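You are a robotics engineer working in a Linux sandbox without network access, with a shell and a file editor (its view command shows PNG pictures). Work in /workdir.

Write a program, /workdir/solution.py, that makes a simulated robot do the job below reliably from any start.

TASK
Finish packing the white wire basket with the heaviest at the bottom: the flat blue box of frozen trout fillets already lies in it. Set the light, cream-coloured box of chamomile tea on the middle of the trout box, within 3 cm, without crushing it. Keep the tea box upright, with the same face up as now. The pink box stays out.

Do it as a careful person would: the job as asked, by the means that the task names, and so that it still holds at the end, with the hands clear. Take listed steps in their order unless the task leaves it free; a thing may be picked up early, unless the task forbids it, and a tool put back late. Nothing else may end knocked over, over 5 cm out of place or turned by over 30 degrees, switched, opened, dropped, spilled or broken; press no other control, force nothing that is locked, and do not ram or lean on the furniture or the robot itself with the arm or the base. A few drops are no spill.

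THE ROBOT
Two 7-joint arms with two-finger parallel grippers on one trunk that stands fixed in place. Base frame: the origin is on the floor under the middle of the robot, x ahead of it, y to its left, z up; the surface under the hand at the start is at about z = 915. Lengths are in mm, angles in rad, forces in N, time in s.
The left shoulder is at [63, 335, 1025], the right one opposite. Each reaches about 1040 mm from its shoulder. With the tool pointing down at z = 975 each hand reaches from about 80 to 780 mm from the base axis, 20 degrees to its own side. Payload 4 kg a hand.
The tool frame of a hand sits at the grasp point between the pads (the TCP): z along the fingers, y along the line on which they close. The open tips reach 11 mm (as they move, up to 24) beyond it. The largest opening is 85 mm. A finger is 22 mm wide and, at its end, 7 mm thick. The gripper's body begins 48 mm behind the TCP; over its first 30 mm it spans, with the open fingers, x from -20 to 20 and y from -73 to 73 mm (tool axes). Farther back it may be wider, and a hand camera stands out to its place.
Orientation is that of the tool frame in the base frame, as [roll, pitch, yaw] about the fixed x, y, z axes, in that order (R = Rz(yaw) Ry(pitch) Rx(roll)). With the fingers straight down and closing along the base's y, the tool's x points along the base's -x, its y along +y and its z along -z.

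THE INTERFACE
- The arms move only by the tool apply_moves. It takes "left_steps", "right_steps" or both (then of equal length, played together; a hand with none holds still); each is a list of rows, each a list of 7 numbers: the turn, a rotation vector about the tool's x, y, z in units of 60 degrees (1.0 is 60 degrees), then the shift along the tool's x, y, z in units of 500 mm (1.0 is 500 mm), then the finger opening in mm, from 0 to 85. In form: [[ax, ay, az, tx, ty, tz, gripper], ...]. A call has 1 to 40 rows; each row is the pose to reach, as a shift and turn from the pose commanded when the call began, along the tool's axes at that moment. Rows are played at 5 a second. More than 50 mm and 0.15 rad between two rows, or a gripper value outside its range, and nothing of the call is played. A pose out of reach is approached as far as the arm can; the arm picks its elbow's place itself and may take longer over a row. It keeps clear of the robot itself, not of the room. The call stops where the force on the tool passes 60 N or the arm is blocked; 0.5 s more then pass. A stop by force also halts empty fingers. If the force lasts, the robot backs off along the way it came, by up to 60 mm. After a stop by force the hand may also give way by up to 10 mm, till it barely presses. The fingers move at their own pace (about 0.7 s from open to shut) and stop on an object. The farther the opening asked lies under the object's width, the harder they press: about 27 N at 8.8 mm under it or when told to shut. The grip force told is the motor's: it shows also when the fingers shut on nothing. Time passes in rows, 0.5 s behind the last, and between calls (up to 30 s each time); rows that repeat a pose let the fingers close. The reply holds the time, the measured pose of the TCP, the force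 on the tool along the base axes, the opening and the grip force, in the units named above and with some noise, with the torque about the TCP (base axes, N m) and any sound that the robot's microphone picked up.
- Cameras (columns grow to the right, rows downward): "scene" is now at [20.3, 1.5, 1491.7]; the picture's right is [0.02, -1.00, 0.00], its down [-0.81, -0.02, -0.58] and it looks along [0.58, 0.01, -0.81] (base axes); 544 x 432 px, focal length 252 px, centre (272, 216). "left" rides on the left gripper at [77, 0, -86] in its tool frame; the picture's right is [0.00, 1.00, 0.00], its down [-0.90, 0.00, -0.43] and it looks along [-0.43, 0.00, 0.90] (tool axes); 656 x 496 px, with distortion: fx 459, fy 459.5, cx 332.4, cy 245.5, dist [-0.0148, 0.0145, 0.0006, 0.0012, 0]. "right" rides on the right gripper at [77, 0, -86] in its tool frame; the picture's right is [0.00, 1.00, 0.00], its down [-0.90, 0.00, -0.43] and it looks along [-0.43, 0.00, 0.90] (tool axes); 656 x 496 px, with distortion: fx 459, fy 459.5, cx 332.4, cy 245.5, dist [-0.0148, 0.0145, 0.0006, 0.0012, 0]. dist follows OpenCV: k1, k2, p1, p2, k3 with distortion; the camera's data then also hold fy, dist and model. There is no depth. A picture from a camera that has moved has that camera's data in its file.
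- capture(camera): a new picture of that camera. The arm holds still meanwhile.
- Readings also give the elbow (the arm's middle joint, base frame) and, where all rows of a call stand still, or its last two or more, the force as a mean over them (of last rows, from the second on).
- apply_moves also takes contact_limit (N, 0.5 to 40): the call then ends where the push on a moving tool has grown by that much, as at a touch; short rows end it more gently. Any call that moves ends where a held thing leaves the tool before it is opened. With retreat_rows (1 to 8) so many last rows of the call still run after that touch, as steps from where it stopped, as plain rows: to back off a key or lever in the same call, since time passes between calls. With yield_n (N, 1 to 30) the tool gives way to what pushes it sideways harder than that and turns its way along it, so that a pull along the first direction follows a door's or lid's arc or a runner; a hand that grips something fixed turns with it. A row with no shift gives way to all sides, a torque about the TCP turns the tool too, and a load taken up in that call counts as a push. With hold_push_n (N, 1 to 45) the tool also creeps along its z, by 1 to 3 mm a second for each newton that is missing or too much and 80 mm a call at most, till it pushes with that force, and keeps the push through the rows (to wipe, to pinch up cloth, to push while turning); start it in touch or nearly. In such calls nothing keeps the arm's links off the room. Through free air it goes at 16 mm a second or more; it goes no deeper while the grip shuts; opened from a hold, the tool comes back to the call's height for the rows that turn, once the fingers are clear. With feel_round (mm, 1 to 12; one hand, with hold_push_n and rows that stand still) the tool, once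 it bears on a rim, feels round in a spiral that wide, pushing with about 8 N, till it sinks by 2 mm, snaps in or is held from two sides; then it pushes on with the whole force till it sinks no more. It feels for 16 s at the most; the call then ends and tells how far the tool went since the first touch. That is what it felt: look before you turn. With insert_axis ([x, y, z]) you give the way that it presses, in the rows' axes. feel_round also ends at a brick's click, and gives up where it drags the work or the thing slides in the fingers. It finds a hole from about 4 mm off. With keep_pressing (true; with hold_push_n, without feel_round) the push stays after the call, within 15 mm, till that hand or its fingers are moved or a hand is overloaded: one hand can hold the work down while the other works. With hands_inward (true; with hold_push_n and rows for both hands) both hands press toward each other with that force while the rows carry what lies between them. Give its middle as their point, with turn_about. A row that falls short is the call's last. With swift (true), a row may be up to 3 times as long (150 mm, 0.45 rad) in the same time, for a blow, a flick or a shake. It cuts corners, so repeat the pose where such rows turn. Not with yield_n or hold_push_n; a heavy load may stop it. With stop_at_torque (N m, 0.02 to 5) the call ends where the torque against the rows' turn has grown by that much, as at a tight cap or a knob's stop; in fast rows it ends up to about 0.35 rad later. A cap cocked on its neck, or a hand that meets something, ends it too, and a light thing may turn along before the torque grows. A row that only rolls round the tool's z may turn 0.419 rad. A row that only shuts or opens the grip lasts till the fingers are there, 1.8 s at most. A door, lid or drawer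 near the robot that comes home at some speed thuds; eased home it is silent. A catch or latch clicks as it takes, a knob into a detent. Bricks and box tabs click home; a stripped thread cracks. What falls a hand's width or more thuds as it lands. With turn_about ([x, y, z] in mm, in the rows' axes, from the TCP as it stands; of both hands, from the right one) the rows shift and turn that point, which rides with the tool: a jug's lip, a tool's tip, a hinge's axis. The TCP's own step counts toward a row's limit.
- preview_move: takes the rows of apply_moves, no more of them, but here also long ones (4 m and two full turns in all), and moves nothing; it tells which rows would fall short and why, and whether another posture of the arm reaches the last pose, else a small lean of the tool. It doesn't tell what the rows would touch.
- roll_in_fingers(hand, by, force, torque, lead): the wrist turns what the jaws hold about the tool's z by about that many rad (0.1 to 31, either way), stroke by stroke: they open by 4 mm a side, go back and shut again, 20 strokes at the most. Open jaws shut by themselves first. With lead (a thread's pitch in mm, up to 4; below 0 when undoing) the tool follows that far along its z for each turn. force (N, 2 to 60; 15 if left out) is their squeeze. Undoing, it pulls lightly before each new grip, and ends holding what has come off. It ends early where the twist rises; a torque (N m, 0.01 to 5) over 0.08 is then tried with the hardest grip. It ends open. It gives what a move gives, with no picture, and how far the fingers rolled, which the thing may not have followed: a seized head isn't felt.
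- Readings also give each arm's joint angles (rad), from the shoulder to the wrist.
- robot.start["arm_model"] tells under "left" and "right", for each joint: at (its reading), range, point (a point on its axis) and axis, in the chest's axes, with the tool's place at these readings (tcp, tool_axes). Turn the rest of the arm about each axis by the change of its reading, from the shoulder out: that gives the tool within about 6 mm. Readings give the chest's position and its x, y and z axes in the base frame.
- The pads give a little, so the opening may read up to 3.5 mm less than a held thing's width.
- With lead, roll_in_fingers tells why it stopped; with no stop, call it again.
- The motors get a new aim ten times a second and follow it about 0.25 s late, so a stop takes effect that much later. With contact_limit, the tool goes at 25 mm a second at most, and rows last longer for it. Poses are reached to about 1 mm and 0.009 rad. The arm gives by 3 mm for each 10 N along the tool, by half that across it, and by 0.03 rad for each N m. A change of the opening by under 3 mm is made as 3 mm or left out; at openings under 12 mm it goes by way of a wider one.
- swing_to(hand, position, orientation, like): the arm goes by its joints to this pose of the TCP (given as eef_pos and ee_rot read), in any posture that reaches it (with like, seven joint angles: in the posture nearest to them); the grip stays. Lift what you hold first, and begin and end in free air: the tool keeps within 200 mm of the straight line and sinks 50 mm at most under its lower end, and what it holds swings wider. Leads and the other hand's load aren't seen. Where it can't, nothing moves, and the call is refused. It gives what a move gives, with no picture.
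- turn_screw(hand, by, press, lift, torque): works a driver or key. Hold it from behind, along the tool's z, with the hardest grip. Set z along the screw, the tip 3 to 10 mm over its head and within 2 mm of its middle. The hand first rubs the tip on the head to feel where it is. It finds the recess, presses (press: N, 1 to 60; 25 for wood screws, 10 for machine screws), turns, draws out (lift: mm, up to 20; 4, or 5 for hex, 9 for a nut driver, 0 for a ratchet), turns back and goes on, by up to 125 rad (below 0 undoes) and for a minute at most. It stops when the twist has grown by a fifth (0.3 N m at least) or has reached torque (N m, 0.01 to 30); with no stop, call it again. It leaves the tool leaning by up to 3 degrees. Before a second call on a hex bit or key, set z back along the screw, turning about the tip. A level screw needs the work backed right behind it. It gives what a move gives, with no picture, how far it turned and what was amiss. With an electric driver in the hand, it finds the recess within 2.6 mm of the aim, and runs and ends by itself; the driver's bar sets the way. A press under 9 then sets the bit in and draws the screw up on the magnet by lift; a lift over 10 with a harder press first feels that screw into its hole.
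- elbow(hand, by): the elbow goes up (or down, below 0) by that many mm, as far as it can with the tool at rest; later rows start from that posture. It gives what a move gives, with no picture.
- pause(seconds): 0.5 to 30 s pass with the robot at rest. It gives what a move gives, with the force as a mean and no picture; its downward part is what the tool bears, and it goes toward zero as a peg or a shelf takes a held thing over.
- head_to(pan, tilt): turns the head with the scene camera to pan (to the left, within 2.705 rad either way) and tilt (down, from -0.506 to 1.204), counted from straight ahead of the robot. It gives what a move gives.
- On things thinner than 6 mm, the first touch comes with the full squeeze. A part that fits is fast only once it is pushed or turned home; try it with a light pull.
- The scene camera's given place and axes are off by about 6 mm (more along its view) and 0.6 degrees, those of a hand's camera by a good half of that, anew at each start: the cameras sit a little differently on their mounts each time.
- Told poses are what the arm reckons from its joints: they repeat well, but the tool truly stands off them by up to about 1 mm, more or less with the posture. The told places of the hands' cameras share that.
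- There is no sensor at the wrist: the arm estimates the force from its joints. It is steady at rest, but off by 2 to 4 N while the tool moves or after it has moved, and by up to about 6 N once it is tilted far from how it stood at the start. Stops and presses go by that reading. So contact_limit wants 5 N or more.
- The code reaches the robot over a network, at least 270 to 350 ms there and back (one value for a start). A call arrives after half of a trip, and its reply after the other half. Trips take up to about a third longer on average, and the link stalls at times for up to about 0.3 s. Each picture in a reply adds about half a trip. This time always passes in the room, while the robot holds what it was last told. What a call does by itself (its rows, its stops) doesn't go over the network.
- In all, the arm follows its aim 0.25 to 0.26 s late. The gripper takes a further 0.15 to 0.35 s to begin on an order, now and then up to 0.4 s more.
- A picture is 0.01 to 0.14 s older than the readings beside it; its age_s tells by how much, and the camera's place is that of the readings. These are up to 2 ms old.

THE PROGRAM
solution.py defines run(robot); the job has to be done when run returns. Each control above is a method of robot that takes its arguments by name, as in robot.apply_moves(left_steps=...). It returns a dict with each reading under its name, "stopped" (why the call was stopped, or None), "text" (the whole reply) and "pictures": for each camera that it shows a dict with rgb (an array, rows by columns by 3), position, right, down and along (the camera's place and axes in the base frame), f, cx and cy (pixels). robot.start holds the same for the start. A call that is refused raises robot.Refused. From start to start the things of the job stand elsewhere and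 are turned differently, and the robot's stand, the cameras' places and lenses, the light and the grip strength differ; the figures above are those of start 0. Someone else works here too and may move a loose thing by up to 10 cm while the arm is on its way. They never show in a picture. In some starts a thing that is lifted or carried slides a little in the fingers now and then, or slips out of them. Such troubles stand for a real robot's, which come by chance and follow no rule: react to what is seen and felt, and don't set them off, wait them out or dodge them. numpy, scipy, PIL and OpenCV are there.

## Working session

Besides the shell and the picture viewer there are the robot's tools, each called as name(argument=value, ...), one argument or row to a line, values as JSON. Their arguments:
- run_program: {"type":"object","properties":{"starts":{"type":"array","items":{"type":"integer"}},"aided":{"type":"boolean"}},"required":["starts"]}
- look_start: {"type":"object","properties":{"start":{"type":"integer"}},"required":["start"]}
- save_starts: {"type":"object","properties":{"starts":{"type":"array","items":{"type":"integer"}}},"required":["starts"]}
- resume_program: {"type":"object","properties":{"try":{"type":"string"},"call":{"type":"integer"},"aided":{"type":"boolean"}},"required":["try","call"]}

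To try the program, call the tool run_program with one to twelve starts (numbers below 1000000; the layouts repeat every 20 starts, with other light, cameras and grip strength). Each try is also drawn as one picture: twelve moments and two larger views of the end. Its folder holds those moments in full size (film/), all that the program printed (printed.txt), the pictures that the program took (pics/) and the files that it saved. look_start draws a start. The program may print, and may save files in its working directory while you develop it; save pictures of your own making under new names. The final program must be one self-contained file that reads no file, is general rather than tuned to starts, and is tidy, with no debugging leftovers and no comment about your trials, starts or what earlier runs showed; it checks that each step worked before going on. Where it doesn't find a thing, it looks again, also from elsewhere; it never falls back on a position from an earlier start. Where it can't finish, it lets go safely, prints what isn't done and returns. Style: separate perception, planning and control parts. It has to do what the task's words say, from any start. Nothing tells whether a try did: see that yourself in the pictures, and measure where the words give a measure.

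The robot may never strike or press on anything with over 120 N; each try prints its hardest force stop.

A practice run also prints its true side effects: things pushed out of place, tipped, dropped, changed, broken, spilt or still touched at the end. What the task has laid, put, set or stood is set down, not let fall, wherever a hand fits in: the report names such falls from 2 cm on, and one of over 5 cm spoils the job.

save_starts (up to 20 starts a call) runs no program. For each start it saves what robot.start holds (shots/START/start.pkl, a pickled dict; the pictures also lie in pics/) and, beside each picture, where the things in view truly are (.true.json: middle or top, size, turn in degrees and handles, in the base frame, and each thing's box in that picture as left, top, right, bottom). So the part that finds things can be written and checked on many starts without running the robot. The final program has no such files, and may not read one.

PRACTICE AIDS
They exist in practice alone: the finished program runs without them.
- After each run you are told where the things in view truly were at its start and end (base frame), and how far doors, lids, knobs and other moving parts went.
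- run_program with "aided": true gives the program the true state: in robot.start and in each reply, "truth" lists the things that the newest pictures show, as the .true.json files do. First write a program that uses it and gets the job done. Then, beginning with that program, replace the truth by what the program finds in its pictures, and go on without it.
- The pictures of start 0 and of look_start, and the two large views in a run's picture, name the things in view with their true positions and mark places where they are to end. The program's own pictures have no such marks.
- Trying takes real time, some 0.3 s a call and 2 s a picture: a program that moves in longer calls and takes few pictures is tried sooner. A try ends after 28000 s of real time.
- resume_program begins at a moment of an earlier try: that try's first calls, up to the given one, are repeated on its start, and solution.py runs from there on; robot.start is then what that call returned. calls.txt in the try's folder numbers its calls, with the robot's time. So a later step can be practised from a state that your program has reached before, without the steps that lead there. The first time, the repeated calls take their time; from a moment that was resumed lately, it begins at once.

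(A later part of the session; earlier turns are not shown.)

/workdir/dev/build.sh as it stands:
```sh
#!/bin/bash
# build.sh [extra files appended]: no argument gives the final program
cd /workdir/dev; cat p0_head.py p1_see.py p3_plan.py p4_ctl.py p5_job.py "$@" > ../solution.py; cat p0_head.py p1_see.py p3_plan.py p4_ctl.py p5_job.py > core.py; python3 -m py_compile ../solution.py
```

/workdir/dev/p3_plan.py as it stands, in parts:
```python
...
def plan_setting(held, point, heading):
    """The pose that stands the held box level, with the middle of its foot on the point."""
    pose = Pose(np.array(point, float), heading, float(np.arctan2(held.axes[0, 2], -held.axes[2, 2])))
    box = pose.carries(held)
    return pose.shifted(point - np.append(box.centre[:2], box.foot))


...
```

```bash
cd /workdir; sed -i 's/np.arctan2(held.axes\[0, 2\], -held.axes\[2, 2\])/np.arctan2(-held.axes[0, 2], -held.axes[2, 2])/' dev/p3_plan.py; dev/build.sh hooks.py; grep -n "arctan2(-held" solution.py; ls runs | tail -3; cat dev/common.py dev/data.py dev/mont.py
```

```text
631:    pose = Pose(np.array(point, float), heading, float(np.arctan2(-held.axes[0, 2], -held.axes[2, 2])))
007_start33
007_start36
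007_start37
import sys,time; sys.path.insert(0,'/workdir/dev')
from data import *
exec(open('/workdir/dev/p0_head.py').read()+open('/workdir/dev/p1_see.py').read())
def tbox(t): return Box(np.array(t['centre']),turn('z',np.radians(t['yaw'])),np.array(t['size']))
def err(s,t,cam):
    if s is None: return None
    d=s.box.centre-t['centre']
    return [*d, np.degrees(wrap(s.box.yaw-np.radians(t['yaw']),np.pi)), s.support,s.fill,s.shown]
def rep(name,R):
    bad=[k for k,v in R if v is None]; V=np.array([v for k,v in R if v is not None])
    print(name,len(R),'missed',bad)
    if len(V):
        print('  mean',V.mean(0).round(2),'\n  sd',V.std(0).round(2),'\n  maxabs',np.abs(V[:,:4]).max(0).round(1),'min',V[:,4:].min(0).round(2))
exec(open('/workdir/dev/p2_hand.py').read())
from mont import mont
def tool(s): 
    c=s['cam']; return np.array(s['read'][c+'_eef_pos']),Rotation.from_euler('xyz',s['read'][c+'_ee_rot']).as_matrix()
def view(s,extra=()):
    if s['cam']=='scene': return View(s['pic'],extra)
    return View(s['pic'],[b.carried_by(*tool(s)) for b in finger_boxes(s['read'][s['cam']+'_grip_width'],3)]+list(extra))
def draw(s,v,boxes,crop=None):
    im=s['pic']['rgb'].copy(); im[v.free==0]=im[v.free==0]//2+np.array([60,0,0],np.uint8)
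    k=3 if crop is not None else 1
    im=cv2.resize(im,None,fx=k,fy=k,interpolation=cv2.INTER_CUBIC)
    for b in boxes:
        if b is None: continue
        b=getattr(b,'box',b); uv=(v.project(b.corners())+.5)*k-.5
        for i in range(8):
            for j in (1,2,4):
                if not i&j: cv2.line(im,tuple((uv[i]*8).astype(int)),tuple((uv[i|j]*8).astype(int)),(0,255,0),1,cv2.LINE_AA,3)
    if crop is not None:
        u,w=(v.project(np.array(crop,float))*k).astype(int); im=im[max(w-130,0):w+130,max(u-170,0):u+170]
    return np.ascontiguousarray(im)
import pickle,glob,json,numpy as np
NAMES={'chamomile tea box':'tea','box of frozen trout fillets':'trout','freezer basket':'basket','fruit pectin box':'pink'}
def start_shots():
    out=[]
    for d in sorted(glob.glob('/workdir/shots/*'),key=lambda d:int(d.split('/')[-1])):
        s=pickle.load(open(d+'/start.pkl','rb'))
        T={NAMES[t['name']]:t for t in json.load(open(d+'/pics/000_scene.true.json'))['things'] if t['name'] in NAMES}
        for c in ('scene','left','right'):
            out.append(dict(run='s'+d.split('/')[-1],tag='start',cam=c,pic=s['pictures'][c],truth=T,read=s))
    return out
def run_shots(pat='00[57]_*'):
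    out=[]
    for f in sorted(glob.glob('/workdir/runs/'+pat+'/shots.pkl')):
        for s in pickle.load(open(f,'rb')):
            s['run']=f.split('/')[-2].replace('_start','_'); out.append(s)
    return out
import sys, numpy as np
from PIL import Image
def mont(files, out='/tmp/a.png', cols=3, w=520):
    ims=[]
    for f in files:
        im=f if isinstance(f,np.ndarray) else np.array(Image.open(f).convert('RGB'))
        im=Image.fromarray(im); h=int(w*0.76)
        s=min(w/im.width,h/im.height); im=im.resize((int(im.width*s),int(im.height*s)),Image.LANCZOS)
        c=Image.new('RGB',(w,h)); c.paste(im); ims.append(np.array(c))
    while len(ims)%cols: ims.append(ims[0]*0)
    Image.fromarray(np.vstack([np.hstack(ims[i:i+cols]) for i in range(0,len(ims),cols)])).save(out)
if __name__=='__main__':
    d=sys.argv[1]; mont([f'{d}/{n}.png' for n in sys.argv[4:]], cols=int(sys.argv[2]), w=int(sys.argv[3]))
```

run_program(
  starts=[0],
  aided=true,
)

```text
start 0: the program ran to its end; ended at 92 s after 45 calls; force stops 0; side effects: none; picture: runs/008_start0/film.png
truly, at the start (base frame, mm): chamomile tea box middle [285.0, -95.0, 950.0], turned -85.0 degrees; box of frozen trout fillets middle [410.0, 150.0, 941.0], turned 180.0 degrees; freezer basket middle [409.0, 150.0, 1000.0], turned 90.0 degrees; fruit pectin box middle [350.0, -320.0, 980.0], turned 90.0 degrees; walnut middle [720.0, -127.0, 936.0], turned 162.0 degrees; baking cabinet left drawer middle [404.0, -122.0, 775.0], slid to 0.0 (shut 0.0, open 424.0); walnut middle [735.0, -174.0, 936.0], turned -126.0 degrees; walnut middle [760.0, -98.0, 936.0], turned 90.0 degrees; nut dish middle [760.0, -140.0, 930.0], turned 90.0 degrees; tortilla press lever middle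 [777.0, 70.0, 952.0], turned to -0.0 degrees (shut 0.0, open 112.0); tortilla press middle [760.0, 70.0, 944.0], turned -90.0 degrees; jar cabinet right drawer middle [404.0, 292.0, 775.0], slid to 0.0 (shut 0.0, open 424.0)
truly, at the end (base frame, mm): chamomile tea box middle [411.0, 150.0, 996.0], turned 0.0 degrees; box of frozen trout fillets middle [410.0, 150.0, 941.0], turned 180.0 degrees; freezer basket middle [409.0, 150.0, 1000.0], turned 90.0 degrees; fruit pectin box middle [350.0, -320.0, 980.0], turned 90.0 degrees; jar cabinet right drawer middle [404.0, 292.0, 775.0], slid to 0.0 (shut 0.0, open 424.0)
truly, parts that move: baking cabinet left drawer slides from 0 (shut) to 424 (open) mm: 0 at the start, 0 to 0 on the way, 0 at the end; tortilla press lever turns from 0 (shut) to 112 (open) degrees: -0 at the start, -0 to -0 on the way, -0 at the end; jar cabinet right drawer slides from 0 (shut) to 424 (open) mm: 0 at the start, 0 to 0 on the way, 0 at the end; citrus press lever turns from 0 (shut) to 112 (open) degrees: -0 at the start, -0 to -0 on the way, -0 at the end
Done: the tea box stands on the middle of the trout box.
```

```bash
cd /workdir; cat runs/008_start0/log.txt | cut -c1-220
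```

```text
1.7 apply clear_view [328.5, 184.3, 1194.5] Fz 0.1 w 85.1 0.0  | tea [285.0, -95.0, 950.0] -85.0 0
5.4 swing clear_view [328.4, 184.2, 1194.5] Fz 1.1 w 85.1 0.1  | tea [285.0, -95.0, 950.0] -85.0 0
6.4 apply clear_view [327.8, 184.4, 1209.5] Fz -0.2 w 85.1 0.1  | tea [285.0, -95.0, 950.0] -85.0 0
8.5 swing clear_view [329.9, 230.4, 1210.0] Fz 1.5 w 85.1 0.0  | tea [285.0, -95.0, 950.0] -85.0 0
9.9 head_ find_layout/all_views/scene_views [330.1, 230.3, 1210.1] Fz 1.7 w 85.1 0.0  | tea [285.0, -95.0, 950.0] -85.0 0
   cap#0 scene find_layout/all_views/scene_views | tea [285.0, -95.0, 950.0] -85.0 0
12.3 apply find_layout/g/measure_layout/look_at/travel [377.1, 160.4, 1164.3] Fz 1.6 w 85.1 0.0  | tea [285.0, -95.0, 950.0] -85.0 0
   cap#1 left find_layout/g/measure_layout/look_at/hand_view | tea [285.0, -95.0, 950.0] -85.0 0
18.3 apply find_layout/g/measure_layout/look_at/travel [429.6, 166.1, 1164.9] Fz 0.9 w 85.1 0.0  | tea [285.0, -95.0, 950.0] -85.0 0
19.9 apply find_layout/g/measure_layout/look_at/travel [436.9, 166.9, 1165.4] Fz 1.2 w 85.1 0.0  | tea [285.0, -95.0, 950.0] -85.0 0
   cap#2 left find_layout/g/measure_layout/look_at/hand_view | tea [285.0, -95.0, 950.0] -85.0 0
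   cap#3 scene find_layout/g/measure_layout/scene_views | tea [285.0, -95.0, 950.0] -85.0 0
      > measure_layout (True, array([1.5, 1.6, 5. ]), array([  3.2, -19.4,   0. ]), '[410.2, 149.5, 940.9] yaw 179.7 tilt 0.0 h 40', '[395.2, 145.1, 1000.0] yaw 179.7 tilt 0.0 h 170', '[351.1, -333.2, 981.3] yaw 87.9 til
   cap#4 scene find_tea/all_views/scene_views | tea [285.0, -95.0, 950.0] -85.0 0
      > tea_in [284.1, -104.1, 951.0] yaw 95.1 tilt 0.0 h 70
26.1 apply find_tea/measure_tea/look_at/travel [286.3, -134.2, 1164.6] Fz 2.4 w 85.1 0.0  | tea [285.0, -95.0, 950.0] -85.0 0
   cap#5 left find_tea/measure_tea/look_at/hand_view | tea [285.0, -95.0, 950.0] -85.0 0
      > tea_in [285.4, -95.4, 949.2] yaw 94.2 tilt 0.0 h 70
28.1 apply pick/come_down/travel [285.1, -94.4, 1165.5] Fz 1.0 w 85.1 0.1  | tea [285.0, -95.0, 950.0] -85.0 0
34.9 apply pick/come_down/descend [285.3, -95.4, 1019.2] Fz 1.9 w 85.1 0.1  | tea [349.0, -42.0, 950.0] -89.0 0
   cap#6 left pick/line_up/hand_view | tea [349.0, -42.0, 950.0] -89.0 0
      > tea_in [349.8, -41.7, 949.6] yaw 91.1 tilt 0.0 h 70
38.4 apply pick/rise [285.0, -95.6, 1164.7] Fz 0.8 w 85.1 0.0  | tea [349.0, -42.0, 950.0] -89.0 0
   cap#7 scene find_tea/all_views/scene_views | tea [349.0, -42.0, 950.0] -89.0 0
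      > tea_in [350.1, -48.9, 951.0] yaw 90.0 tilt 0.0 h 70
40.4 apply find_tea/measure_tea/look_at/travel [350.1, -78.7, 1165.4] Fz 1.3 w 85.1 0.2  | tea [349.0, -42.0, 950.0] -89.0 0
   cap#8 left find_tea/measure_tea/look_at/hand_view | tea [349.0, -42.0, 950.0] -89.0 0
      > tea_in [349.8, -42.3, 949.3] yaw 90.9 tilt 0.0 h 70
42.2 apply pick/come_down/travel [350.0, -42.1, 1164.6] Fz 2.1 w 85.1 0.0  | tea [349.0, -42.0, 950.0] -89.0 0
49.0 apply pick/come_down/descend [349.6, -42.6, 1019.0] Fz 2.7 w 85.1 0.0  | tea [349.0, -42.0, 950.0] -89.0 0
   cap#9 left pick/line_up/hand_view | tea [349.0, -42.0, 950.0] -89.0 0
      > tea_in [349.1, -41.3, 949.3] yaw 90.9 tilt 0.0 h 70
53.0 apply pick/descend [348.7, -41.8, 960.1] Fz 2.1 w 85.1 0.1  | tea [349.0, -42.0, 950.0] -89.0 0
55.2 apply pick/grip [348.8, -41.7, 960.4] Fz 3.1 w 69.1 4.6  | tea [348.0, -42.0, 950.0] -89.0 0
   cap#10 left pick/grip/g/check_hold/hand_view | tea [348.0, -42.0, 950.0] -89.0 0
      > check_hold (True, [-0.8, 0.8, 11.5], '[348.0, -40.9, 948.9] yaw 90.7 tilt 0.6 h 70')
57.2 apply pick [349.0, -41.2, 980.6] Fz -0.4 w 69.1 4.3  | tea [348.0, -41.0, 970.0] -89.0 0
60.4 apply pick/rise [349.1, -41.1, 1164.9] Fz -0.8 w 69.1 4.7  | tea [349.0, -41.0, 1155.0] -89.0 0
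   cap#11 left pick/g/check_hold/hand_view | tea [349.0, -41.0, 1154.0] -89.0 0
      > check_hold (True, [-0.8, 0.9, 11.5], '[348.1, -40.3, 1153.4] yaw 90.7 tilt 0.6 h 70')
64.8 apply place/travel [411.3, 150.6, 1164.4] Fz 0.2 w 69.1 4.7  | tea [411.0, 151.0, 1154.0] -1.0 1
   cap#12 left place/g/check_hold/hand_view | tea [411.0, 150.0, 1154.0] -1.0 1
      > check_hold (True, [-2.0, 1.5, 11.5], '[409.1, 149.1, 1153.0] yaw 179.2 tilt 0.2 h 70')
66.4 apply place/set_down/come_down/travel [411.1, 150.3, 1164.3] Fz 0.5 w 69.1 4.6  | tea [411.0, 150.0, 1154.0] 0.0 1
72.7 apply place/set_down/come_down/descend [411.6, 150.6, 1029.5] Fz 1.1 w 69.1 4.6  | tea [411.0, 150.0, 1019.0] 0.0 1
   cap#13 left place/set_down/g/check_hold/hand_view | tea [411.0, 150.0, 1019.0] 0.0 1
      > check_hold (True, [-1.7, 1.3, 11.1], '[409.8, 149.3, 1018.4] yaw 179.6 tilt 0.3 h 70')
75.3 apply place/set_down [412.1, 150.7, 1013.7] Fz 1.7 w 69.1 4.2  | tea [412.0, 150.0, 1003.0] 0.0 1
78.2 apply place/set_down [411.5, 150.9, 1006.1] Fz 1.9 w 69.1 5.0 e on the tool changed by as much as was asked | tea [411.0, 150.0, 996.0] 0.0 0
   cap#14 left place/set_down/g/check_hold/hand_view | tea [411.0, 150.0, 996.0] 0.0 0
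      > check_hold (True, [-1.9, 1.7, 11.2], '[409.4, 149.2, 994.9] yaw 179.3 tilt 0.6 h 70')
80.8 apply place/let_go [411.6, 150.9, 1006.2] Fz 2.0 w 85.1 0.0  | tea [411.0, 150.0, 996.0] 0.0 0
83.6 apply place/let_go/rise [412.7, 151.2, 1165.3] Fz 1.1 w 85.1 0.0  | tea [411.0, 150.0, 996.0] 0.0 0
   cap#15 scene find_tea/all_views/scene_views | tea [411.0, 150.0, 996.0] 0.0 0
      > tea_in [415.0, 147.9, 996.8] yaw -0.5 tilt 0.0 h 70
85.5 apply find_tea/measure_tea/look_at/travel [446.2, 147.8, 1164.8] Fz 1.6 w 85.1 0.1  | tea [411.0, 150.0, 996.0] 0.0 0
   cap#16 left find_tea/measure_tea/look_at/hand_view | tea [411.0, 150.0, 996.0] 0.0 0
      > tea_in [410.0, 149.6, 994.7] yaw 179.5 tilt 0.0 h 70
91.9 apply travel [331.3, 229.8, 1210.7] Fz 1.6 w 85.1 0.0  | tea [411.0, 150.0, 996.0] 0.0 0
cpu 2.7935826090000004
```

View /workdir/runs/008_start0/film.png

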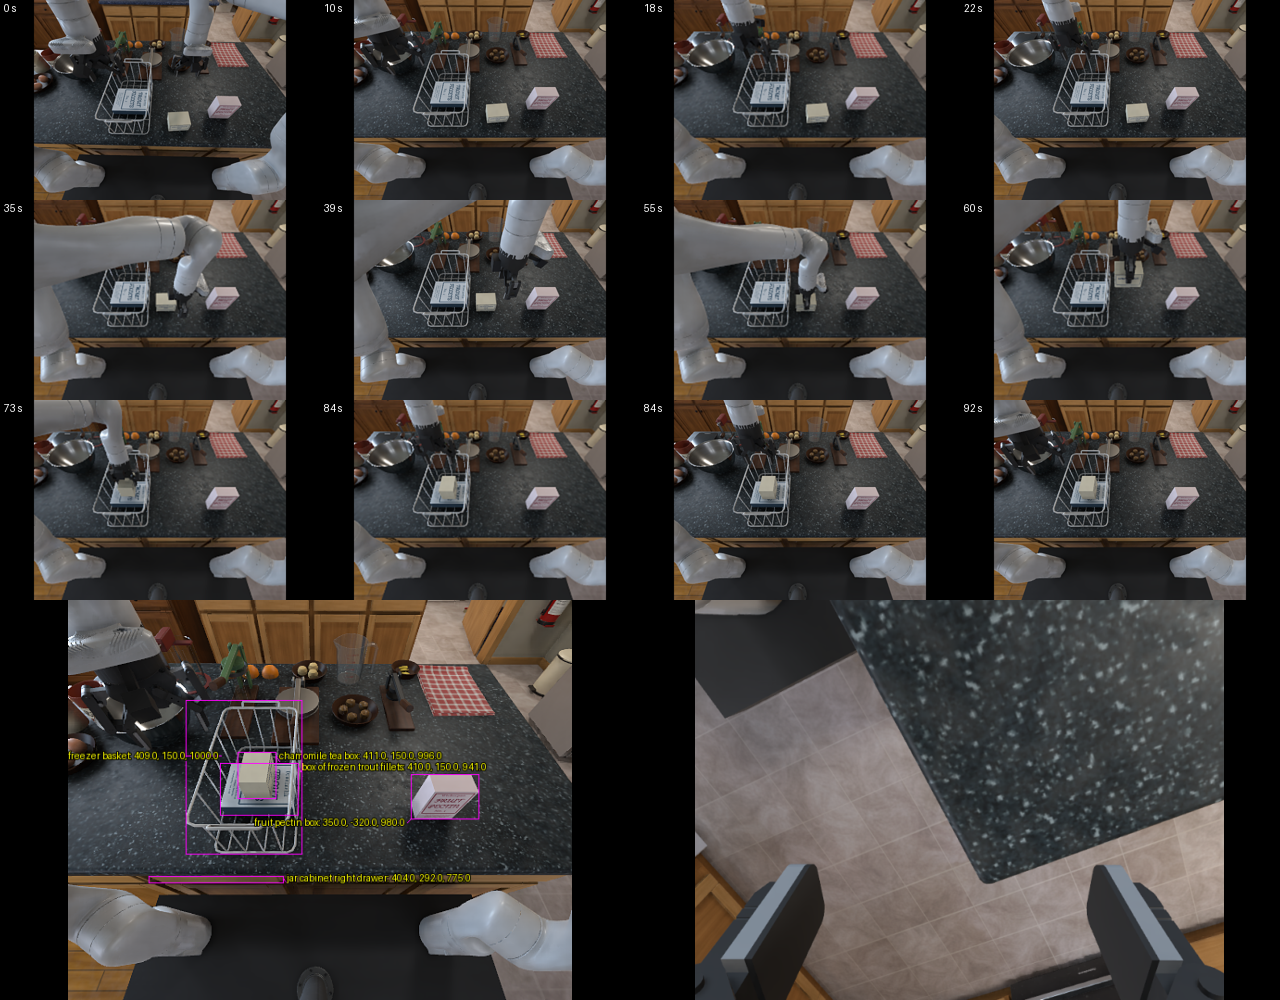

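run_program(
  starts=[2,36,28,31,37,26],
  aided=true,
)

```text
start 2: the program ran to its end; ended at 95 s after 46 calls; force stops 0; side effects: none; picture: runs/009_start2/film.png
truly, at the start (base frame, mm): chamomile tea box middle [409.0, -183.0, 950.0], turned -138.0 degrees; box of frozen trout fillets middle [460.0, 150.0, 941.0], turned -180.0 degrees; fruit pectin box middle [400.0, -320.0, 980.0], turned 90.0 degrees; freezer basket middle [458.0, 151.0, 1000.0], turned 90.0 degrees; baking cabinet left drawer middle [454.0, -122.0, 775.0], slid to 0.0 (shut 0.0, open 424.0); walnut middle [770.0, -127.0, 936.0], turned 162.0 degrees; walnut middle [785.0, -174.0, 936.0], turned -126.0 degrees
truly, at the end (base frame, mm): chamomile tea box middle [463.0, 151.0, 996.0], turned -180.0 degrees; box of frozen trout fillets middle [460.0, 150.0, 941.0], turned -180.0 degrees; freezer basket middle [458.0, 151.0, 1000.0], turned 90.0 degrees; fruit pectin box middle [400.0, -320.0, 980.0], turned 90.0 degrees
truly, parts that move: baking cabinet left drawer slides from 0 (shut) to 424 (open) mm: 0 at the start, 0 to 0 on the way, 0 at the end; jar cabinet right drawer slides from 0 (shut) to 424 (open) mm: 0 at the start, 0 to 0 on the way, 0 at the end; citrus press lever turns from 0 (shut) to 112 (open) degrees: -0 at the start, -0 to -0 on the way, -0 at the end; tortilla press lever turns from 0 (shut) to 112 (open) degrees: -0 at the start, -0 to -0 on the way, -0 at the end; baking cabinet right drawer slides from 0 (shut) to 424 (open) mm: 0 at the start, 0 to 0 on the way, 0 at the end; lever nutcracker lever turns from 0 (shut) to 112 (open) degrees: -0 at the start, -0 to -0 on the way, -0 at the end
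Done: the tea box stands on the middle of the trout box.

start 36: the program ran to its end; ended at 95 s after 45 calls; force stops 0; side effects: none; picture: runs/009_start36/film.png
truly, at the start (base frame, mm): chamomile tea box middle [254.0, -64.0, 950.0], turned 95.0 degrees; box of frozen trout fillets middle [410.0, 200.0, 941.0], turned -180.0 degrees; freezer basket middle [408.0, 201.0, 1000.0], turned 90.0 degrees; fruit pectin box middle [350.0, -270.0, 980.0], turned 90.0 degrees; baking cabinet left drawer middle [404.0, -72.0, 775.0], slid to 0.0 (shut 0.0, open 424.0); jar cabinet right drawer middle [404.0, 342.0, 775.0], slid to 0.0 (shut 0.0, open 424.0); walnut middle [720.0, -77.0, 936.0], turned 162.0 degrees; citrus press lever middle [787.0, 330.0, 1075.0], turned to -0.0 degrees (shut 0.0, open 112.0); walnut middle [735.0, -124.0, 936.0], turned -126.0 degrees
truly, at the end (base frame, mm): chamomile tea box middle [412.0, 203.0, 996.0], turned -179.0 degrees; box of frozen trout fillets middle [410.0, 200.0, 941.0], turned -180.0 degrees; freezer basket middle [408.0, 201.0, 1000.0], turned 90.0 degrees; fruit pectin box middle [350.0, -270.0, 980.0], turned 90.0 degrees
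truly, parts that move: baking cabinet left drawer slides from 0 (shut) to 424 (open) mm: 0 at the start, 0 to 0 on the way, 0 at the end; jar cabinet right drawer slides from 0 (shut) to 424 (open) mm: 0 at the start, 0 to 0 on the way, 0 at the end; citrus press lever turns from 0 (shut) to 112 (open) degrees: -0 at the start, -0 to -0 on the way, -0 at the end; tortilla press lever turns from 0 (shut) to 112 (open) degrees: -0 at the start, -0 to -0 on the way, -0 at the end
Done: the tea box stands on the middle of the trout box.

start 28: the program ran to its end; ended at 94 s after 46 calls; force stops 0; side effects: none; picture: runs/009_start28/film.png
truly, at the start (base frame, mm): chamomile tea box middle [344.0, -134.0, 950.0], turned 5.0 degrees; box of frozen trout fillets middle [410.0, 200.0, 941.0], turned 180.0 degrees; freezer basket middle [409.0, 200.0, 1000.0], turned 90.0 degrees; fruit pectin box middle [350.0, -270.0, 980.0], turned 90.0 degrees; jar cabinet right drawer middle [404.0, 342.0, 775.0], slid to 0.0 (shut 0.0, open 424.0); baking cabinet left drawer middle [404.0, -72.0, 775.0], slid to 0.0 (shut 0.0, open 424.0); citrus press lever middle [787.0, 330.0, 1075.0], turned to -0.0 degrees (shut 0.0, open 112.0); tortilla press lever middle [777.0, 120.0, 952.0], turned to -0.0 degrees (shut 0.0, open 112.0); tortilla press middle [760.0, 120.0, 944.0], turned -90.0 degrees; walnut middle [720.0, -77.0, 936.0], turned 162.0 degrees; walnut middle [735.0, -124.0, 936.0], turned -126.0 degrees
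truly, at the end (base frame, mm): chamomile tea box middle [410.0, 201.0, 996.0], turned 0.0 degrees; box of frozen trout fillets middle [410.0, 200.0, 941.0], turned 180.0 degrees; freezer basket middle [409.0, 200.0, 1000.0], turned 90.0 degrees; fruit pectin box middle [350.0, -270.0, 980.0], turned 90.0 degrees
truly, parts that move: jar cabinet right drawer slides from 0 (shut) to 424 (open) mm: 0 at the start, 0 to 0 on the way, 0 at the end; baking cabinet left drawer slides from 0 (shut) to 424 (open) mm: 0 at the start, 0 to 0 on the way, 0 at the end; citrus press lever turns from 0 (shut) to 112 (open) degrees: -0 at the start, -0 to -0 on the way, -0 at the end; tortilla press lever turns from 0 (shut) to 112 (open) degrees: -0 at the start, -0 to -0 on the way, -0 at the end; baking cabinet right drawer slides from 0 (shut) to 424 (open) mm: 0 at the start, 0 to 0 on the way, 0 at the end
Done: the tea box stands on the middle of the trout box.

start 31: the program ran to its end; ended at 91 s after 44 calls; force stops 0; side effects: none; picture: runs/009_start31/film.png
truly, at the start (base frame, mm): chamomile tea box middle [369.0, 15.0, 950.0], turned 165.0 degrees; box of frozen trout fillets middle [410.0, 200.0, 941.0], turned 180.0 degrees; freezer basket middle [409.0, 200.0, 1000.0], turned 90.0 degrees; fruit pectin box middle [350.0, -270.0, 980.0], turned 90.0 degrees; citrus press lever middle [787.0, 330.0, 1075.0], turned to -0.0 degrees (shut 0.0, open 112.0); walnut middle [720.0, -77.0, 936.0], turned 162.0 degrees; steel mixing bowl middle [650.0, 570.0, 977.0], turned -90.0 degrees; jar cabinet right drawer middle [404.0, 342.0, 775.0], slid to 0.0 (shut 0.0, open 424.0); walnut middle [735.0, -124.0, 936.0], turned -126.0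 degrees; walnut middle [760.0, -48.0, 936.0], turned 90.0 degrees; nut dish middle [760.0, -90.0, 930.0], turned 90.0 degrees; baking cabinet left drawer middle [404.0, -72.0, 775.0], slid to 0.0 (shut 0.0, open 424.0); walnut middle [785.0, -124.0, 936.0], turned -54.0 degrees; walnut middle [800.0, -77.0, 936.0], turned 18.0 degrees; citrus press middle [780.0, 330.0, 1001.0], turned -90.0 degrees; tortilla press lever middle [777.0, 120.0, 952.0], turned to -0.0 degrees (shut 0.0, open 112.0)
truly, at the end (base frame, mm): chamomile tea box middle [413.0, 200.0, 996.0], turned 180.0 degrees; box of frozen trout fillets middle [410.0, 200.0, 941.0], turned 180.0 degrees; freezer basket middle [409.0, 200.0, 1000.0], turned 90.0 degrees; fruit pectin box middle [350.0, -270.0, 980.0], turned 90.0 degrees
truly, parts that move: citrus press lever turns from 0 (shut) to 112 (open) degrees: -0 at the start, -0 to -0 on the way, -0 at the end; jar cabinet right drawer slides from 0 (shut) to 424 (open) mm: 0 at the start, 0 to 0 on the way, 0 at the end; baking cabinet left drawer slides from 0 (shut) to 424 (open) mm: 0 at the start, 0 to 0 on the way, 0 at the end; tortilla press lever turns from 0 (shut) to 112 (open) degrees: -0 at the start, -0 to -0 on the way, -0 at the end
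Done: the tea box stands on the middle of the trout box.

start 37: the program ran to its end; ended at 149 s after 76 calls; force stops 0; side effects: none; picture: runs/009_start37/film.png
truly, at the start (base frame, mm): chamomile tea box middle [317.0, -84.0, 950.0], turned 130.0 degrees; box of frozen trout fillets middle [410.0, 100.0, 941.0], turned -180.0 degrees; freezer basket middle [409.0, 101.0, 1000.0], turned 90.0 degrees; fruit pectin box middle [350.0, -370.0, 980.0], turned 90.0 degrees; walnut middle [720.0, -177.0, 936.0], turned 162.0 degrees; baking cabinet left drawer middle [404.0, -172.0, 775.0], slid to 0.0 (shut 0.0, open 424.0); walnut middle [735.0, -224.0, 936.0], turned -126.0 degrees; walnut middle [760.0, -148.0, 936.0], turned 90.0 degrees; nut dish middle [760.0, -190.0, 930.0], turned 90.0 degrees; walnut middle [800.0, -177.0, 936.0], turned 18.0 degrees; tortilla press lever middle [777.0, 20.0, 952.0], turned to -0.0 degrees (shut 0.0, open 112.0); tortilla press middle [760.0, 20.0, 944.0], turned -90.0 degrees; lever nutcracker lever middle [797.0, -350.0, 979.0], turned to -0.0 degrees (shut 0.0, open 112.0); jar cabinet right drawer middle [404.0, 242.0, 775.0], slid to 0.0 (shut 0.0, open 424.0)
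truly, at the end (base frame, mm): chamomile tea box middle [411.0, 99.0, 996.0], turned -180.0 degrees; box of frozen trout fillets middle [410.0, 100.0, 941.0], turned -180.0 degrees; freezer basket middle [409.0, 101.0, 1000.0], turned 90.0 degrees; fruit pectin box middle [350.0, -370.0, 980.0], turned 90.0 degrees; jar cabinet right drawer middle [404.0, 242.0, 775.0], slid to 0.0 (shut 0.0, open 424.0)
truly, parts that move: baking cabinet left drawer slides from 0 (shut) to 424 (open) mm: 0 at the start, 0 to 0 on the way, 0 at the end; tortilla press lever turns from 0 (shut) to 112 (open) degrees: -0 at the start, -0 to -0 on the way, -0 at the end; lever nutcracker lever turns from 0 (shut) to 112 (open) degrees: -0 at the start, -0 to -0 on the way, -0 at the end; jar cabinet right drawer slides from 0 (shut) to 424 (open) mm: 0 at the start, 0 to 0 on the way, 0 at the end; citrus press lever turns from 0 (shut) to 112 (open) degrees: -0 at the start, -0 to -0 on the way, -0 at the end
Done: the tea box stands on the middle of the trout box.

start 26: the program ran to its end; ended at 81 s after 39 calls; force stops 0; side effects: none; picture: runs/009_start26/film.png
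truly, at the start (base frame, mm): chamomile tea box middle [432.0, -177.0, 950.0], turned 27.0 degrees; box of frozen trout fillets middle [460.0, 100.0, 941.0], turned 180.0 degrees; freezer basket middle [459.0, 100.0, 1000.0], turned 90.0 degrees; fruit pectin box middle [400.0, -370.0, 980.0], turned 90.0 degrees; baking cabinet left drawer middle [454.0, -172.0, 775.0], slid to 0.0 (shut 0.0, open 424.0); jar cabinet right drawer middle [454.0, 242.0, 775.0], slid to 0.0 (shut 0.0, open 424.0); citrus press lever middle [837.0, 230.0, 1075.0], turned to -0.0 degrees (shut 0.0, open 112.0); walnut middle [770.0, -177.0, 936.0], turned 162.0 degrees; walnut middle [785.0, -224.0, 936.0], turned -126.0 degrees; steel mixing bowl middle [700.0, 470.0, 977.0], turned -90.0 degrees
truly, at the end (base frame, mm): chamomile tea box middle [462.0, 114.0, 996.0], turned -1.0 degrees; box of frozen trout fillets middle [460.0, 100.0, 941.0], turned 180.0 degrees; freezer basket middle [459.0, 100.0, 1000.0], turned 90.0 degrees; fruit pectin box middle [400.0, -370.0, 980.0], turned 90.0 degrees
truly, parts that move: baking cabinet left drawer slides from 0 (shut) to 424 (open) mm: 0 at the start, 0 to 0 on the way, 0 at the end; jar cabinet right drawer slides from 0 (shut) to 424 (open) mm: 0 at the start, 0 to 0 on the way, 0 at the end; citrus press lever turns from 0 (shut) to 112 (open) degrees: -0 at the start, -0 to -0 on the way, -0 at the end; tortilla press lever turns from 0 (shut) to 112 (open) degrees: -0 at the start, -0 to -0 on the way, -0 at the end; lever nutcracker lever turns from 0 (shut) to 112 (open) degrees: -0 at the start, -0 to -0 on the way, -0 at the end; baking cabinet right drawer slides from 0 (shut) to 424 (open) mm: 0 at the start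, 0 to 0 on the way, 0 at the end
Done: the tea box stands on the middle of the trout box.
```

```bash
cd /workdir; grep -h "measure_layout (" runs/009_*/log.txt | sed 's/array//g; s/tilt 0.0//g' | cut -c1-260; echo; sed -n '/cap#4 /,$p' runs/009_start26/log.txt | cut -c1-200; echo; sed -n '/cap#4 /,$p' runs/009_start37/log.txt | cut -c1-200
```

```text
      > measure_layout (True, ([-1.7,  1.4, -6.2]), ([-4.3,  7.3,  0. ]), '[460.9, 148.9, 940.8] yaw 0.0  h 40', '[445.9, 142.9, 1000.0] yaw 0.0  h 170', '[401.8, -315.8, 978.9] yaw 90.4  h 140')
      > measure_layout (True, ([-4. , -4.4, -5.2]), ([3.1, 7.7, 0. ]), '[461.4, 100.6, 941.1] yaw 0.1  h 40', '[446.5, 106.8, 1000.0] yaw -0.9  h 170', '[402.8, -373.4, 980.8] yaw 84.8  h 140')
      > measure_layout (True, ([ 2.9,  2.4, -3.9]), ([ 1.3, 10.1,  0. ]), '[410.4, 199.8, 941.3] yaw -179.8  h 40', '[398.4, 202.7, 1000.0] yaw -179.8  h 170', '[346.8, -251.7, 979.2] yaw 94.5  h 140')
      > measure_layout (True, ([-2.6,  0.8,  2.5]), ([-18.9,   0.6,   0. ]), '[410.7, 200.2, 941.0] yaw 179.9  h 40', '[398.7, 194.2, 1000.0] yaw 179.9  h 170', '[347.5, -266.7, 979.1] yaw 90.0  h 140')
      > measure_layout (True, ([0.3, 0.1, 1.1]), ([ 3.8, 14.7,  0. ]), '[410.5, 199.8, 941.5] yaw 0.5  h 40', '[395.4, 202.7, 1000.0] yaw 0.5  h 170', '[348.5, -266.4, 979.4] yaw 89.7  h 140')
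      > measure_layout (False, ([-1.9, -1.7,  0.4]), ([-5.9,  5.5,  0. ]))
      > measure_layout (True, ([-1.8, -1.6,  0.5]), ([ -5.9, -10.4,   0. ]), '[409.1, 98.8, 941.5] yaw -0.1  h 40', '[394.1, 94.3, 1000.0] yaw -0.1  h 170', '[347.7, -390.9, 981.0] yaw 84.8  h 140')

   cap#4 scene find_tea/all_views/scene_views | tea [432.0, -177.0, 950.0] 27.0 0
      > tea_in [435.5, -174.2, 950.7] yaw 26.9 tilt 0.0 h 70
27.0 apply find_tea/measure_tea/look_at/travel [403.5, -80.5, 1164.4] Fz 1.3 w 85.3 0.1  | tea [432.0, -177.0, 950.0] 27.0 0
   cap#5 left find_tea/measure_tea/look_at/hand_view | tea [432.0, -177.0, 950.0] 27.0 0
      > tea_in [434.3, -177.3, 949.5] yaw 26.6 tilt 0.0 h 70
29.1 apply pick/come_down/travel [377.5, -120.6, 1165.3] Fz -0.5 w 85.3 0.1  | tea [432.0, -177.0, 950.0] 27.0 0
35.7 apply pick/come_down/descend [434.6, -177.6, 1049.5] Fz 1.7 w 85.3 0.0  | tea [432.0, -177.0, 950.0] 27.0 0
37.9 apply pick/come_down/descend [434.4, -177.2, 1019.5] Fz 1.3 w 85.3 0.1  | tea [432.0, -177.0, 950.0] 27.0 0
   cap#6 left pick/line_up/hand_view | tea [432.0, -177.0, 950.0] 27.0 0
      > tea_in [432.9, -177.4, 949.6] yaw 26.7 tilt 0.0 h 70
41.8 apply pick/descend [433.1, -177.5, 960.7] Fz 1.8 w 85.3 0.1  | tea [432.0, -177.0, 950.0] 27.0 0
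44.2 apply pick/grip [433.3, -177.3, 961.5] Fz 2.6 w 69.2 5.1  | tea [432.0, -178.0, 950.0] 27.0 0
   cap#7 left pick/grip/g/check_hold/hand_view | tea [432.0, -178.0, 950.0] 27.0 0
      > check_hold (True, [-0.9, 1.1, 12.4], '[433.0, -178.7, 949.1] yaw 27.1 tilt 0.8 h 70')
46.1 apply pick [432.6, -177.0, 980.4] Fz -0.4 w 69.2 5.8  | tea [432.0, -177.0, 969.0] 27.0 0
50.0 apply pick/rise [376.7, -121.1, 1165.2] Fz -0.5 w 69.2 6.3  | tea [376.0, -121.0, 1154.0] 27.0 0
   cap#8 left pick/g/check_hold/hand_view | tea [376.0, -122.0, 1154.0] 27.0 0
      > check_hold (True, [-0.9, 0.8, 12.6], '[376.2, -122.3, 1152.6] yaw 27.1 tilt 0.8 h 70')
54.3 apply place/travel [463.0, 115.2, 1165.0] Fz 0.0 w 69.2 5.9  | tea [463.0, 114.0, 1145.0] -1.0 1
   cap#9 left place/g/check_hold/hand_view | tea [463.0, 114.0, 1145.0] -1.0 1
      > check_hold (True, [-0.5, 0.9, 21.5], '[462.1, 114.3, 1143.6] yaw -0.6 tilt 0.2 h 70')
56.0 apply place/set_down/come_down/travel [463.0, 114.8, 1164.9] Fz 0.2 w 69.2 5.8  | tea [463.0, 114.0, 1145.0] -1.0 1
62.0 apply place/set_down/come_down/descend [462.3, 114.7, 1038.9] Fz 1.0 w 69.2 5.9  | tea [462.0, 114.0, 1019.0] -1.0 1
   cap#10 left place/set_down/g/check_hold/hand_view | tea [462.0, 114.0, 1019.0] -1.0 1
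      > check_hold (True, [-0.4, 0.6, 21.4], '[461.5, 114.2, 1017.5] yaw -0.7 tilt 0.2 h 70')
64.4 apply place/set_down [462.4, 114.7, 1024.6] Fz 1.6 w 69.2 5.6  | tea [462.0, 114.0, 1004.0] -1.0 1
67.4 apply place/set_down [462.2, 114.6, 1016.2] Fz 2.4 w 69.2 5.6 e on the tool changed by as much as was asked | tea [462.0, 114.0, 996.0] -1.0 0
   cap#11 left place/set_down/g/check_hold/hand_view | tea [462.0, 114.0, 996.0] -1.0 0
      > check_hold (True, [-0.6, 0.7, 21.6], '[461.3, 114.0, 994.6] yaw -1.0 tilt 0.7 h 70')
70.0 apply place/let_go [462.2, 114.6, 1016.2] Fz 1.7 w 84.8 0.1  | tea [462.0, 114.0, 996.0] -1.0 0
72.8 apply place/let_go/rise [462.1, 115.2, 1165.0] Fz 0.2 w 84.8 0.1  | tea [462.0, 114.0, 996.0] -1.0 0
   cap#12 scene find_tea/all_views/scene_views | tea [462.0, 114.0, 996.0] -1.0 0
      > tea_in [468.8, 125.1, 996.4] yaw 177.5 tilt 0.0 h 70
74.8 apply find_tea/measure_tea/look_at/travel [498.9, 124.1, 1164.1] Fz 0.7 w 84.8 0.1  | tea [462.0, 114.0, 996.0] -1.0 0
   cap#13 left find_tea/measure_tea/look_at/hand_view | tea [462.0, 114.0, 996.0] -1.0 0
      > tea_in [462.3, 114.2, 994.4] yaw 179.2 tilt 0.0 h 70
81.2 apply travel [331.1, 231.0, 1209.7] Fz 1.5 w 84.8 0.1  | tea [462.0, 114.0, 996.0] -1.0 0
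cpu 1.7630889

   cap#4 scene find_layout/all_views/scene_views | tea [317.0, -84.0, 950.0] 130.0 0
27.9 apply find_layout/g/measure_layout/look_at/travel [385.5, 112.2, 1165.5] Fz 1.1 w 85.2 0.0  | tea [317.0, -84.0, 950.0] 130.0 0
29.3 apply find_layout/g/measure_layout/look_at/travel [380.1, 113.3, 1164.8] Fz -1.2 w 85.2 0.1  | tea [317.0, -84.0, 950.0] 130.0 0
   cap#5 left find_layout/g/measure_layout/look_at/hand_view | tea [317.0, -84.0, 950.0] 130.0 0
35.3 apply find_layout/g/measure_layout/look_at/travel [433.2, 118.2, 1164.9] Fz 1.4 w 85.2 0.1  | tea [317.0, -84.0, 950.0] 130.0 0
36.9 apply find_layout/g/measure_layout/look_at/travel [440.3, 118.7, 1164.5] Fz -0.8 w 85.2 0.0  | tea [317.0, -84.0, 950.0] 130.0 0
   cap#6 left find_layout/g/measure_layout/look_at/hand_view | tea [317.0, -84.0, 950.0] 130.0 0
39.0 head_ find_layout/g/measure_layout/scene_views [440.2, 118.6, 1164.5] Fz -0.8 w 85.2 0.0  | tea [317.0, -84.0, 950.0] 130.0 0
   cap#7 scene find_layout/g/measure_layout/scene_views | tea [317.0, -84.0, 950.0] 130.0 0
      > measure_layout (True, array([-1.8, -1.6,  0.5]), array([ -5.9, -10.4,   0. ]), '[409.1, 98.8, 941.5] yaw -0.1 tilt 0.0 h 40', '[394.1, 94.3, 1000.0] yaw -0.1 tilt 0.0 h 170', '[347.7, -390.9, 
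   cap#8 scene find_tea/all_views/scene_views | tea [317.0, -84.0, 950.0] 130.0 0
      > tea_in [316.2, -96.1, 950.9] yaw 128.1 tilt 0.0 h 70
43.5 apply find_tea/measure_tea/look_at/travel [333.7, -120.1, 1164.9] Fz -0.4 w 85.2 0.0  | tea [317.0, -84.0, 950.0] 130.0 0
   cap#9 left find_tea/measure_tea/look_at/hand_view | tea [317.0, -84.0, 950.0] 130.0 0
      > tea_in [316.1, -84.6, 948.9] yaw -50.6 tilt 0.0 h 70
45.3 apply pick/come_down/travel [324.3, -93.4, 1164.6] Fz 0.4 w 85.2 0.1  | tea [317.0, -84.0, 950.0] 130.0 0
52.1 apply pick/come_down/descend [323.6, -94.0, 1018.8] Fz 1.7 w 85.2 0.0  | tea [244.0, -94.0, 950.0] 127.0 0
   cap#10 left pick/line_up/hand_view | tea [244.0, -94.0, 950.0] 127.0 0
      > tea_in [242.8, -94.0, 949.1] yaw 126.4 tilt 0.0 h 70
55.6 apply pick/rise [323.9, -93.8, 1164.6] Fz -0.6 w 85.2 0.0  | tea [244.0, -94.0, 950.0] 127.0 0
   cap#11 scene find_tea/all_views/scene_views | tea [244.0, -94.0, 950.0] 127.0 0
      > tea_in [239.7, -106.1, 951.0] yaw 125.0 tilt 0.0 h 70
58.1 apply find_tea/measure_tea/look_at/travel [256.7, -130.8, 1165.4] Fz -0.1 w 85.2 0.0  | tea [244.0, -94.0, 950.0] 127.0 0
   cap#12 left find_tea/measure_tea/look_at/hand_view | tea [244.0, -94.0, 950.0] 127.0 0
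      > tea_in [242.9, -94.6, 948.6] yaw -53.5 tilt 0.0 h 70
59.8 apply pick/come_down/travel [250.2, -104.1, 1164.6] Fz 0.7 w 85.2 0.1  | tea [244.0, -94.0, 950.0] 127.0 0
66.6 apply pick/come_down/descend [250.3, -104.2, 1018.2] Fz 3.5 w 85.2 0.1  | tea [244.0, -94.0, 950.0] 127.0 0
   cap#13 left pick/line_up/hand_view | tea [244.0, -94.0, 950.0] 127.0 0
      > tea_in [243.4, -94.1, 948.8] yaw 126.5 tilt 0.0 h 70
70.5 apply pick/descend [250.5, -103.8, 959.7] Fz 0.5 w 85.2 0.1  | tea [244.0, -94.0, 950.0] 127.0 0
72.7 apply pick/grip [250.6, -104.0, 960.4] Fz 0.8 w 69.2 6.4  | tea [243.0, -94.0, 950.0] 126.0 0
   cap#14 left pick/grip/g/check_hold/hand_view | tea [243.0, -94.0, 950.0] 126.0 0
      > check_hold (True, [-12.7, 0.1, 12.6], '[243.0, -93.8, 947.8] yaw 126.5 tilt 0.6 h 70')
74.7 apply pick [250.5, -103.6, 980.3] Fz -1.4 w 69.2 6.4  | tea [243.0, -93.0, 968.0] 126.0 2
77.9 apply pick/rise [250.2, -103.1, 1165.2] Fz 0.2 w 69.2 6.3  | tea [243.0, -93.0, 1153.0] 126.0 2
   cap#15 left pick/g/check_hold/hand_view | tea [243.0, -93.0, 1153.0] 126.0 2
      > check_hold (True, [-12.6, 0.1, 14.3], '[242.6, -92.9, 1150.9] yaw 126.5 tilt 2.5 h 70')
82.1 apply place/travel [423.1, 82.8, 1165.4] Fz 1.6 w 69.2 6.4  | tea [410.0, 83.0, 1154.0] 179.0 0
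   cap#16 left place/g/check_hold/hand_view | tea [410.0, 83.0, 1154.0] 179.0 0
      > check_hold (True, [-14.1, 0.1, 13.8], '[408.5, 82.8, 1152.2] yaw 179.4 tilt 0.6 h 70')
83.8 apply place/set_down/come_down/travel [422.8, 82.5, 1165.5] Fz 1.7 w 69.2 6.8  | tea [410.0, 83.0, 1154.0] 179.0 0
90.2 apply place/set_down/come_down/descend [424.0, 83.2, 1031.6] Fz 1.0 w 69.2 6.7  | tea [411.0, 84.0, 1020.0] 179.0 0
   cap#17 left place/set_down/g/check_hold/hand_view | tea [411.0, 84.0, 1020.0] 179.0 0
      > check_hold (True, [-14.0, -0.4, 13.8], '[409.4, 83.8, 1018.4] yaw 179.4 tilt 0.6 h 70')
92.8 apply place/set_down [423.5, 82.5, 1016.1] Fz 0.5 w 69.2 6.2  | tea [411.0, 83.0, 1005.0] 179.0 0
96.0 apply place/set_down [423.8, 82.3, 1007.3] Fz 1.7 w 69.2 6.7 e on the tool changed by as much as was asked | tea [411.0, 83.0, 996.0] 179.0 0
   cap#18 left place/set_down/g/check_hold/hand_view | tea [411.0, 83.0, 996.0] 179.0 0
      > check_hold (True, [-13.7, -0.2, 13.6], '[409.6, 82.6, 994.3] yaw 179.4 tilt 0.6 h 70')
98.4 apply place/let_go [423.8, 82.3, 1007.3] Fz 1.0 w 85.2 0.0  | tea [411.0, 83.0, 996.0] 179.0 0
101.2 apply place/let_go/rise [424.6, 82.5, 1164.5] Fz 0.7 w 85.2 0.0  | tea [411.0, 83.0, 996.0] 179.0 0
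   cap#19 scene find_tea/all_views/scene_views | tea [411.0, 83.0, 996.0] 179.0 0
      > tea_in [414.2, 77.1, 996.5] yaw -2.0 tilt 0.0 h 70
103.0 apply find_tea/measure_tea/look_at/travel [445.0, 76.1, 1165.2] Fz 1.0 w 85.2 0.0  | tea [411.0, 83.0, 996.0] 179.0 0
   cap#20 left find_tea/measure_tea/look_at/hand_view | tea [411.0, 83.0, 996.0] 179.0 0
      > tea_in [409.2, 81.9, 993.8] yaw 179.1 tilt 0.0 h 70
104.9 apply pick/come_down/travel [410.0, 81.4, 1165.1] Fz -0.8 w 85.2 0.1  | tea [411.0, 83.0, 996.0] 179.0 0
110.0 apply pick/come_down/descend [409.7, 81.9, 1063.8] Fz 1.7 w 85.2 0.1  | tea [411.0, 83.0, 996.0] 179.0 0
   cap#21 left pick/line_up/hand_view | tea [411.0, 83.0, 996.0] 179.0 0
      > tea_in [409.8, 82.1, 994.9] yaw 179.0 tilt 0.0 h 70
113.9 apply pick/descend [410.0, 82.2, 1005.3] Fz 0.7 w 85.2 0.0  | tea [411.0, 83.0, 996.0] 179.0 0
116.0 apply pick/grip [410.0, 82.2, 1005.7] Fz 0.9 w 69.2 7.2  | tea [411.0, 83.0, 996.0] 179.0 0
   cap#22 left pick/grip/g/check_hold/hand_view | tea [411.0, 83.0, 996.0] 179.0 0
      > check_hold (True, [-0.1, -0.6, 11.3], '[409.8, 82.9, 994.4] yaw 179.2 tilt 0.4 h 70')
117.9 apply pick [409.8, 82.4, 1025.9] Fz -0.3 w 69.2 6.0  | tea [411.0, 83.0, 1016.0] 179.0 0
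120.5 apply pick/rise [410.5, 82.3, 1165.2] Fz -0.4 w 69.2 5.4  | tea [412.0, 82.0, 1145.0] 179.0 0
   cap#23 left pick/g/check_hold/hand_view | tea [412.0, 82.0, 1145.0] 179.0 0
      > check_hold (True, [-0.2, 0.0, 21.8], '[410.2, 82.3, 1143.4] yaw 179.3 tilt 1.1 h 70')
122.2 apply place/travel [410.3, 98.9, 1165.5] Fz 0.2 w 69.2 5.9  | tea [411.0, 99.0, 1146.0] -180.0 0
   cap#24 left place/g/check_hold/hand_view | tea [411.0, 99.0, 1146.0] -180.0 0
      > check_hold (True, [-0.1, 0.1, 21.8], '[409.9, 98.8, 1143.7] yaw -179.8 tilt 0.8 h 70')
123.8 apply place/set_down/come_down/travel [410.2, 98.5, 1165.4] Fz 0.2 w 69.2 6.1  | tea [411.0, 99.0, 1146.0] -180.0 0
129.8 apply place/set_down/come_down/descend [410.2, 98.4, 1040.4] Fz 0.7 w 69.2 6.4  | tea [411.0, 99.0, 1021.0] -180.0 1
   cap#25 left place/set_down/g/check_hold/hand_view | tea [411.0, 99.0, 1021.0] -180.0 0
      > check_hold (True, [-0.1, -0.0, 21.8], '[409.8, 98.4, 1018.6] yaw -179.9 tilt 0.6 h 70')
132.4 apply place/set_down [409.8, 98.5, 1025.4] Fz 0.9 w 69.2 6.7  | tea [410.0, 99.0, 1006.0] -180.0 0
135.4 apply place/set_down [409.8, 98.5, 1015.6] Fz 2.4 w 69.2 6.4 e on the tool changed by as much as was asked | tea [411.0, 99.0, 996.0] -180.0 0
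   cap#26 left place/set_down/g/check_hold/hand_view | tea [411.0, 99.0, 996.0] -180.0 0
      > check_hold (True, [-0.1, -0.4, 21.9], '[409.4, 99.0, 993.8] yaw -179.8 tilt 0.6 h 70')
137.6 apply place/let_go [409.9, 98.5, 1015.6] Fz 2.0 w 84.8 0.0  | tea [411.0, 99.0, 996.0] -180.0 0
140.4 apply place/let_go/rise [410.1, 98.3, 1165.5] Fz -0.4 w 84.8 0.0  | tea [411.0, 99.0, 996.0] -180.0 0
   cap#27 scene find_tea/all_views/scene_views | tea [411.0, 99.0, 996.0] -180.0 0
      > tea_in [413.7, 93.6, 996.6] yaw -1.9 tilt 0.0 h 70
142.2 apply find_tea/measure_tea/look_at/travel [444.4, 93.3, 1164.3] Fz 1.5 w 84.8 0.1  | tea [411.0, 99.0, 996.0] -180.0 0
   cap#28 left find_tea/measure_tea/look_at/hand_view | tea [411.0, 99.0, 996.0] -180.0 0
      > tea_in [409.1, 98.1, 994.2] yaw -180.0 tilt 0.0 h 70
148.7 apply travel [330.5, 230.6, 1210.1] Fz 0.0 w 84.8 0.0  | tea [411.0, 99.0, 996.0] -180.0 0
cpu 3.8512731829999995
```

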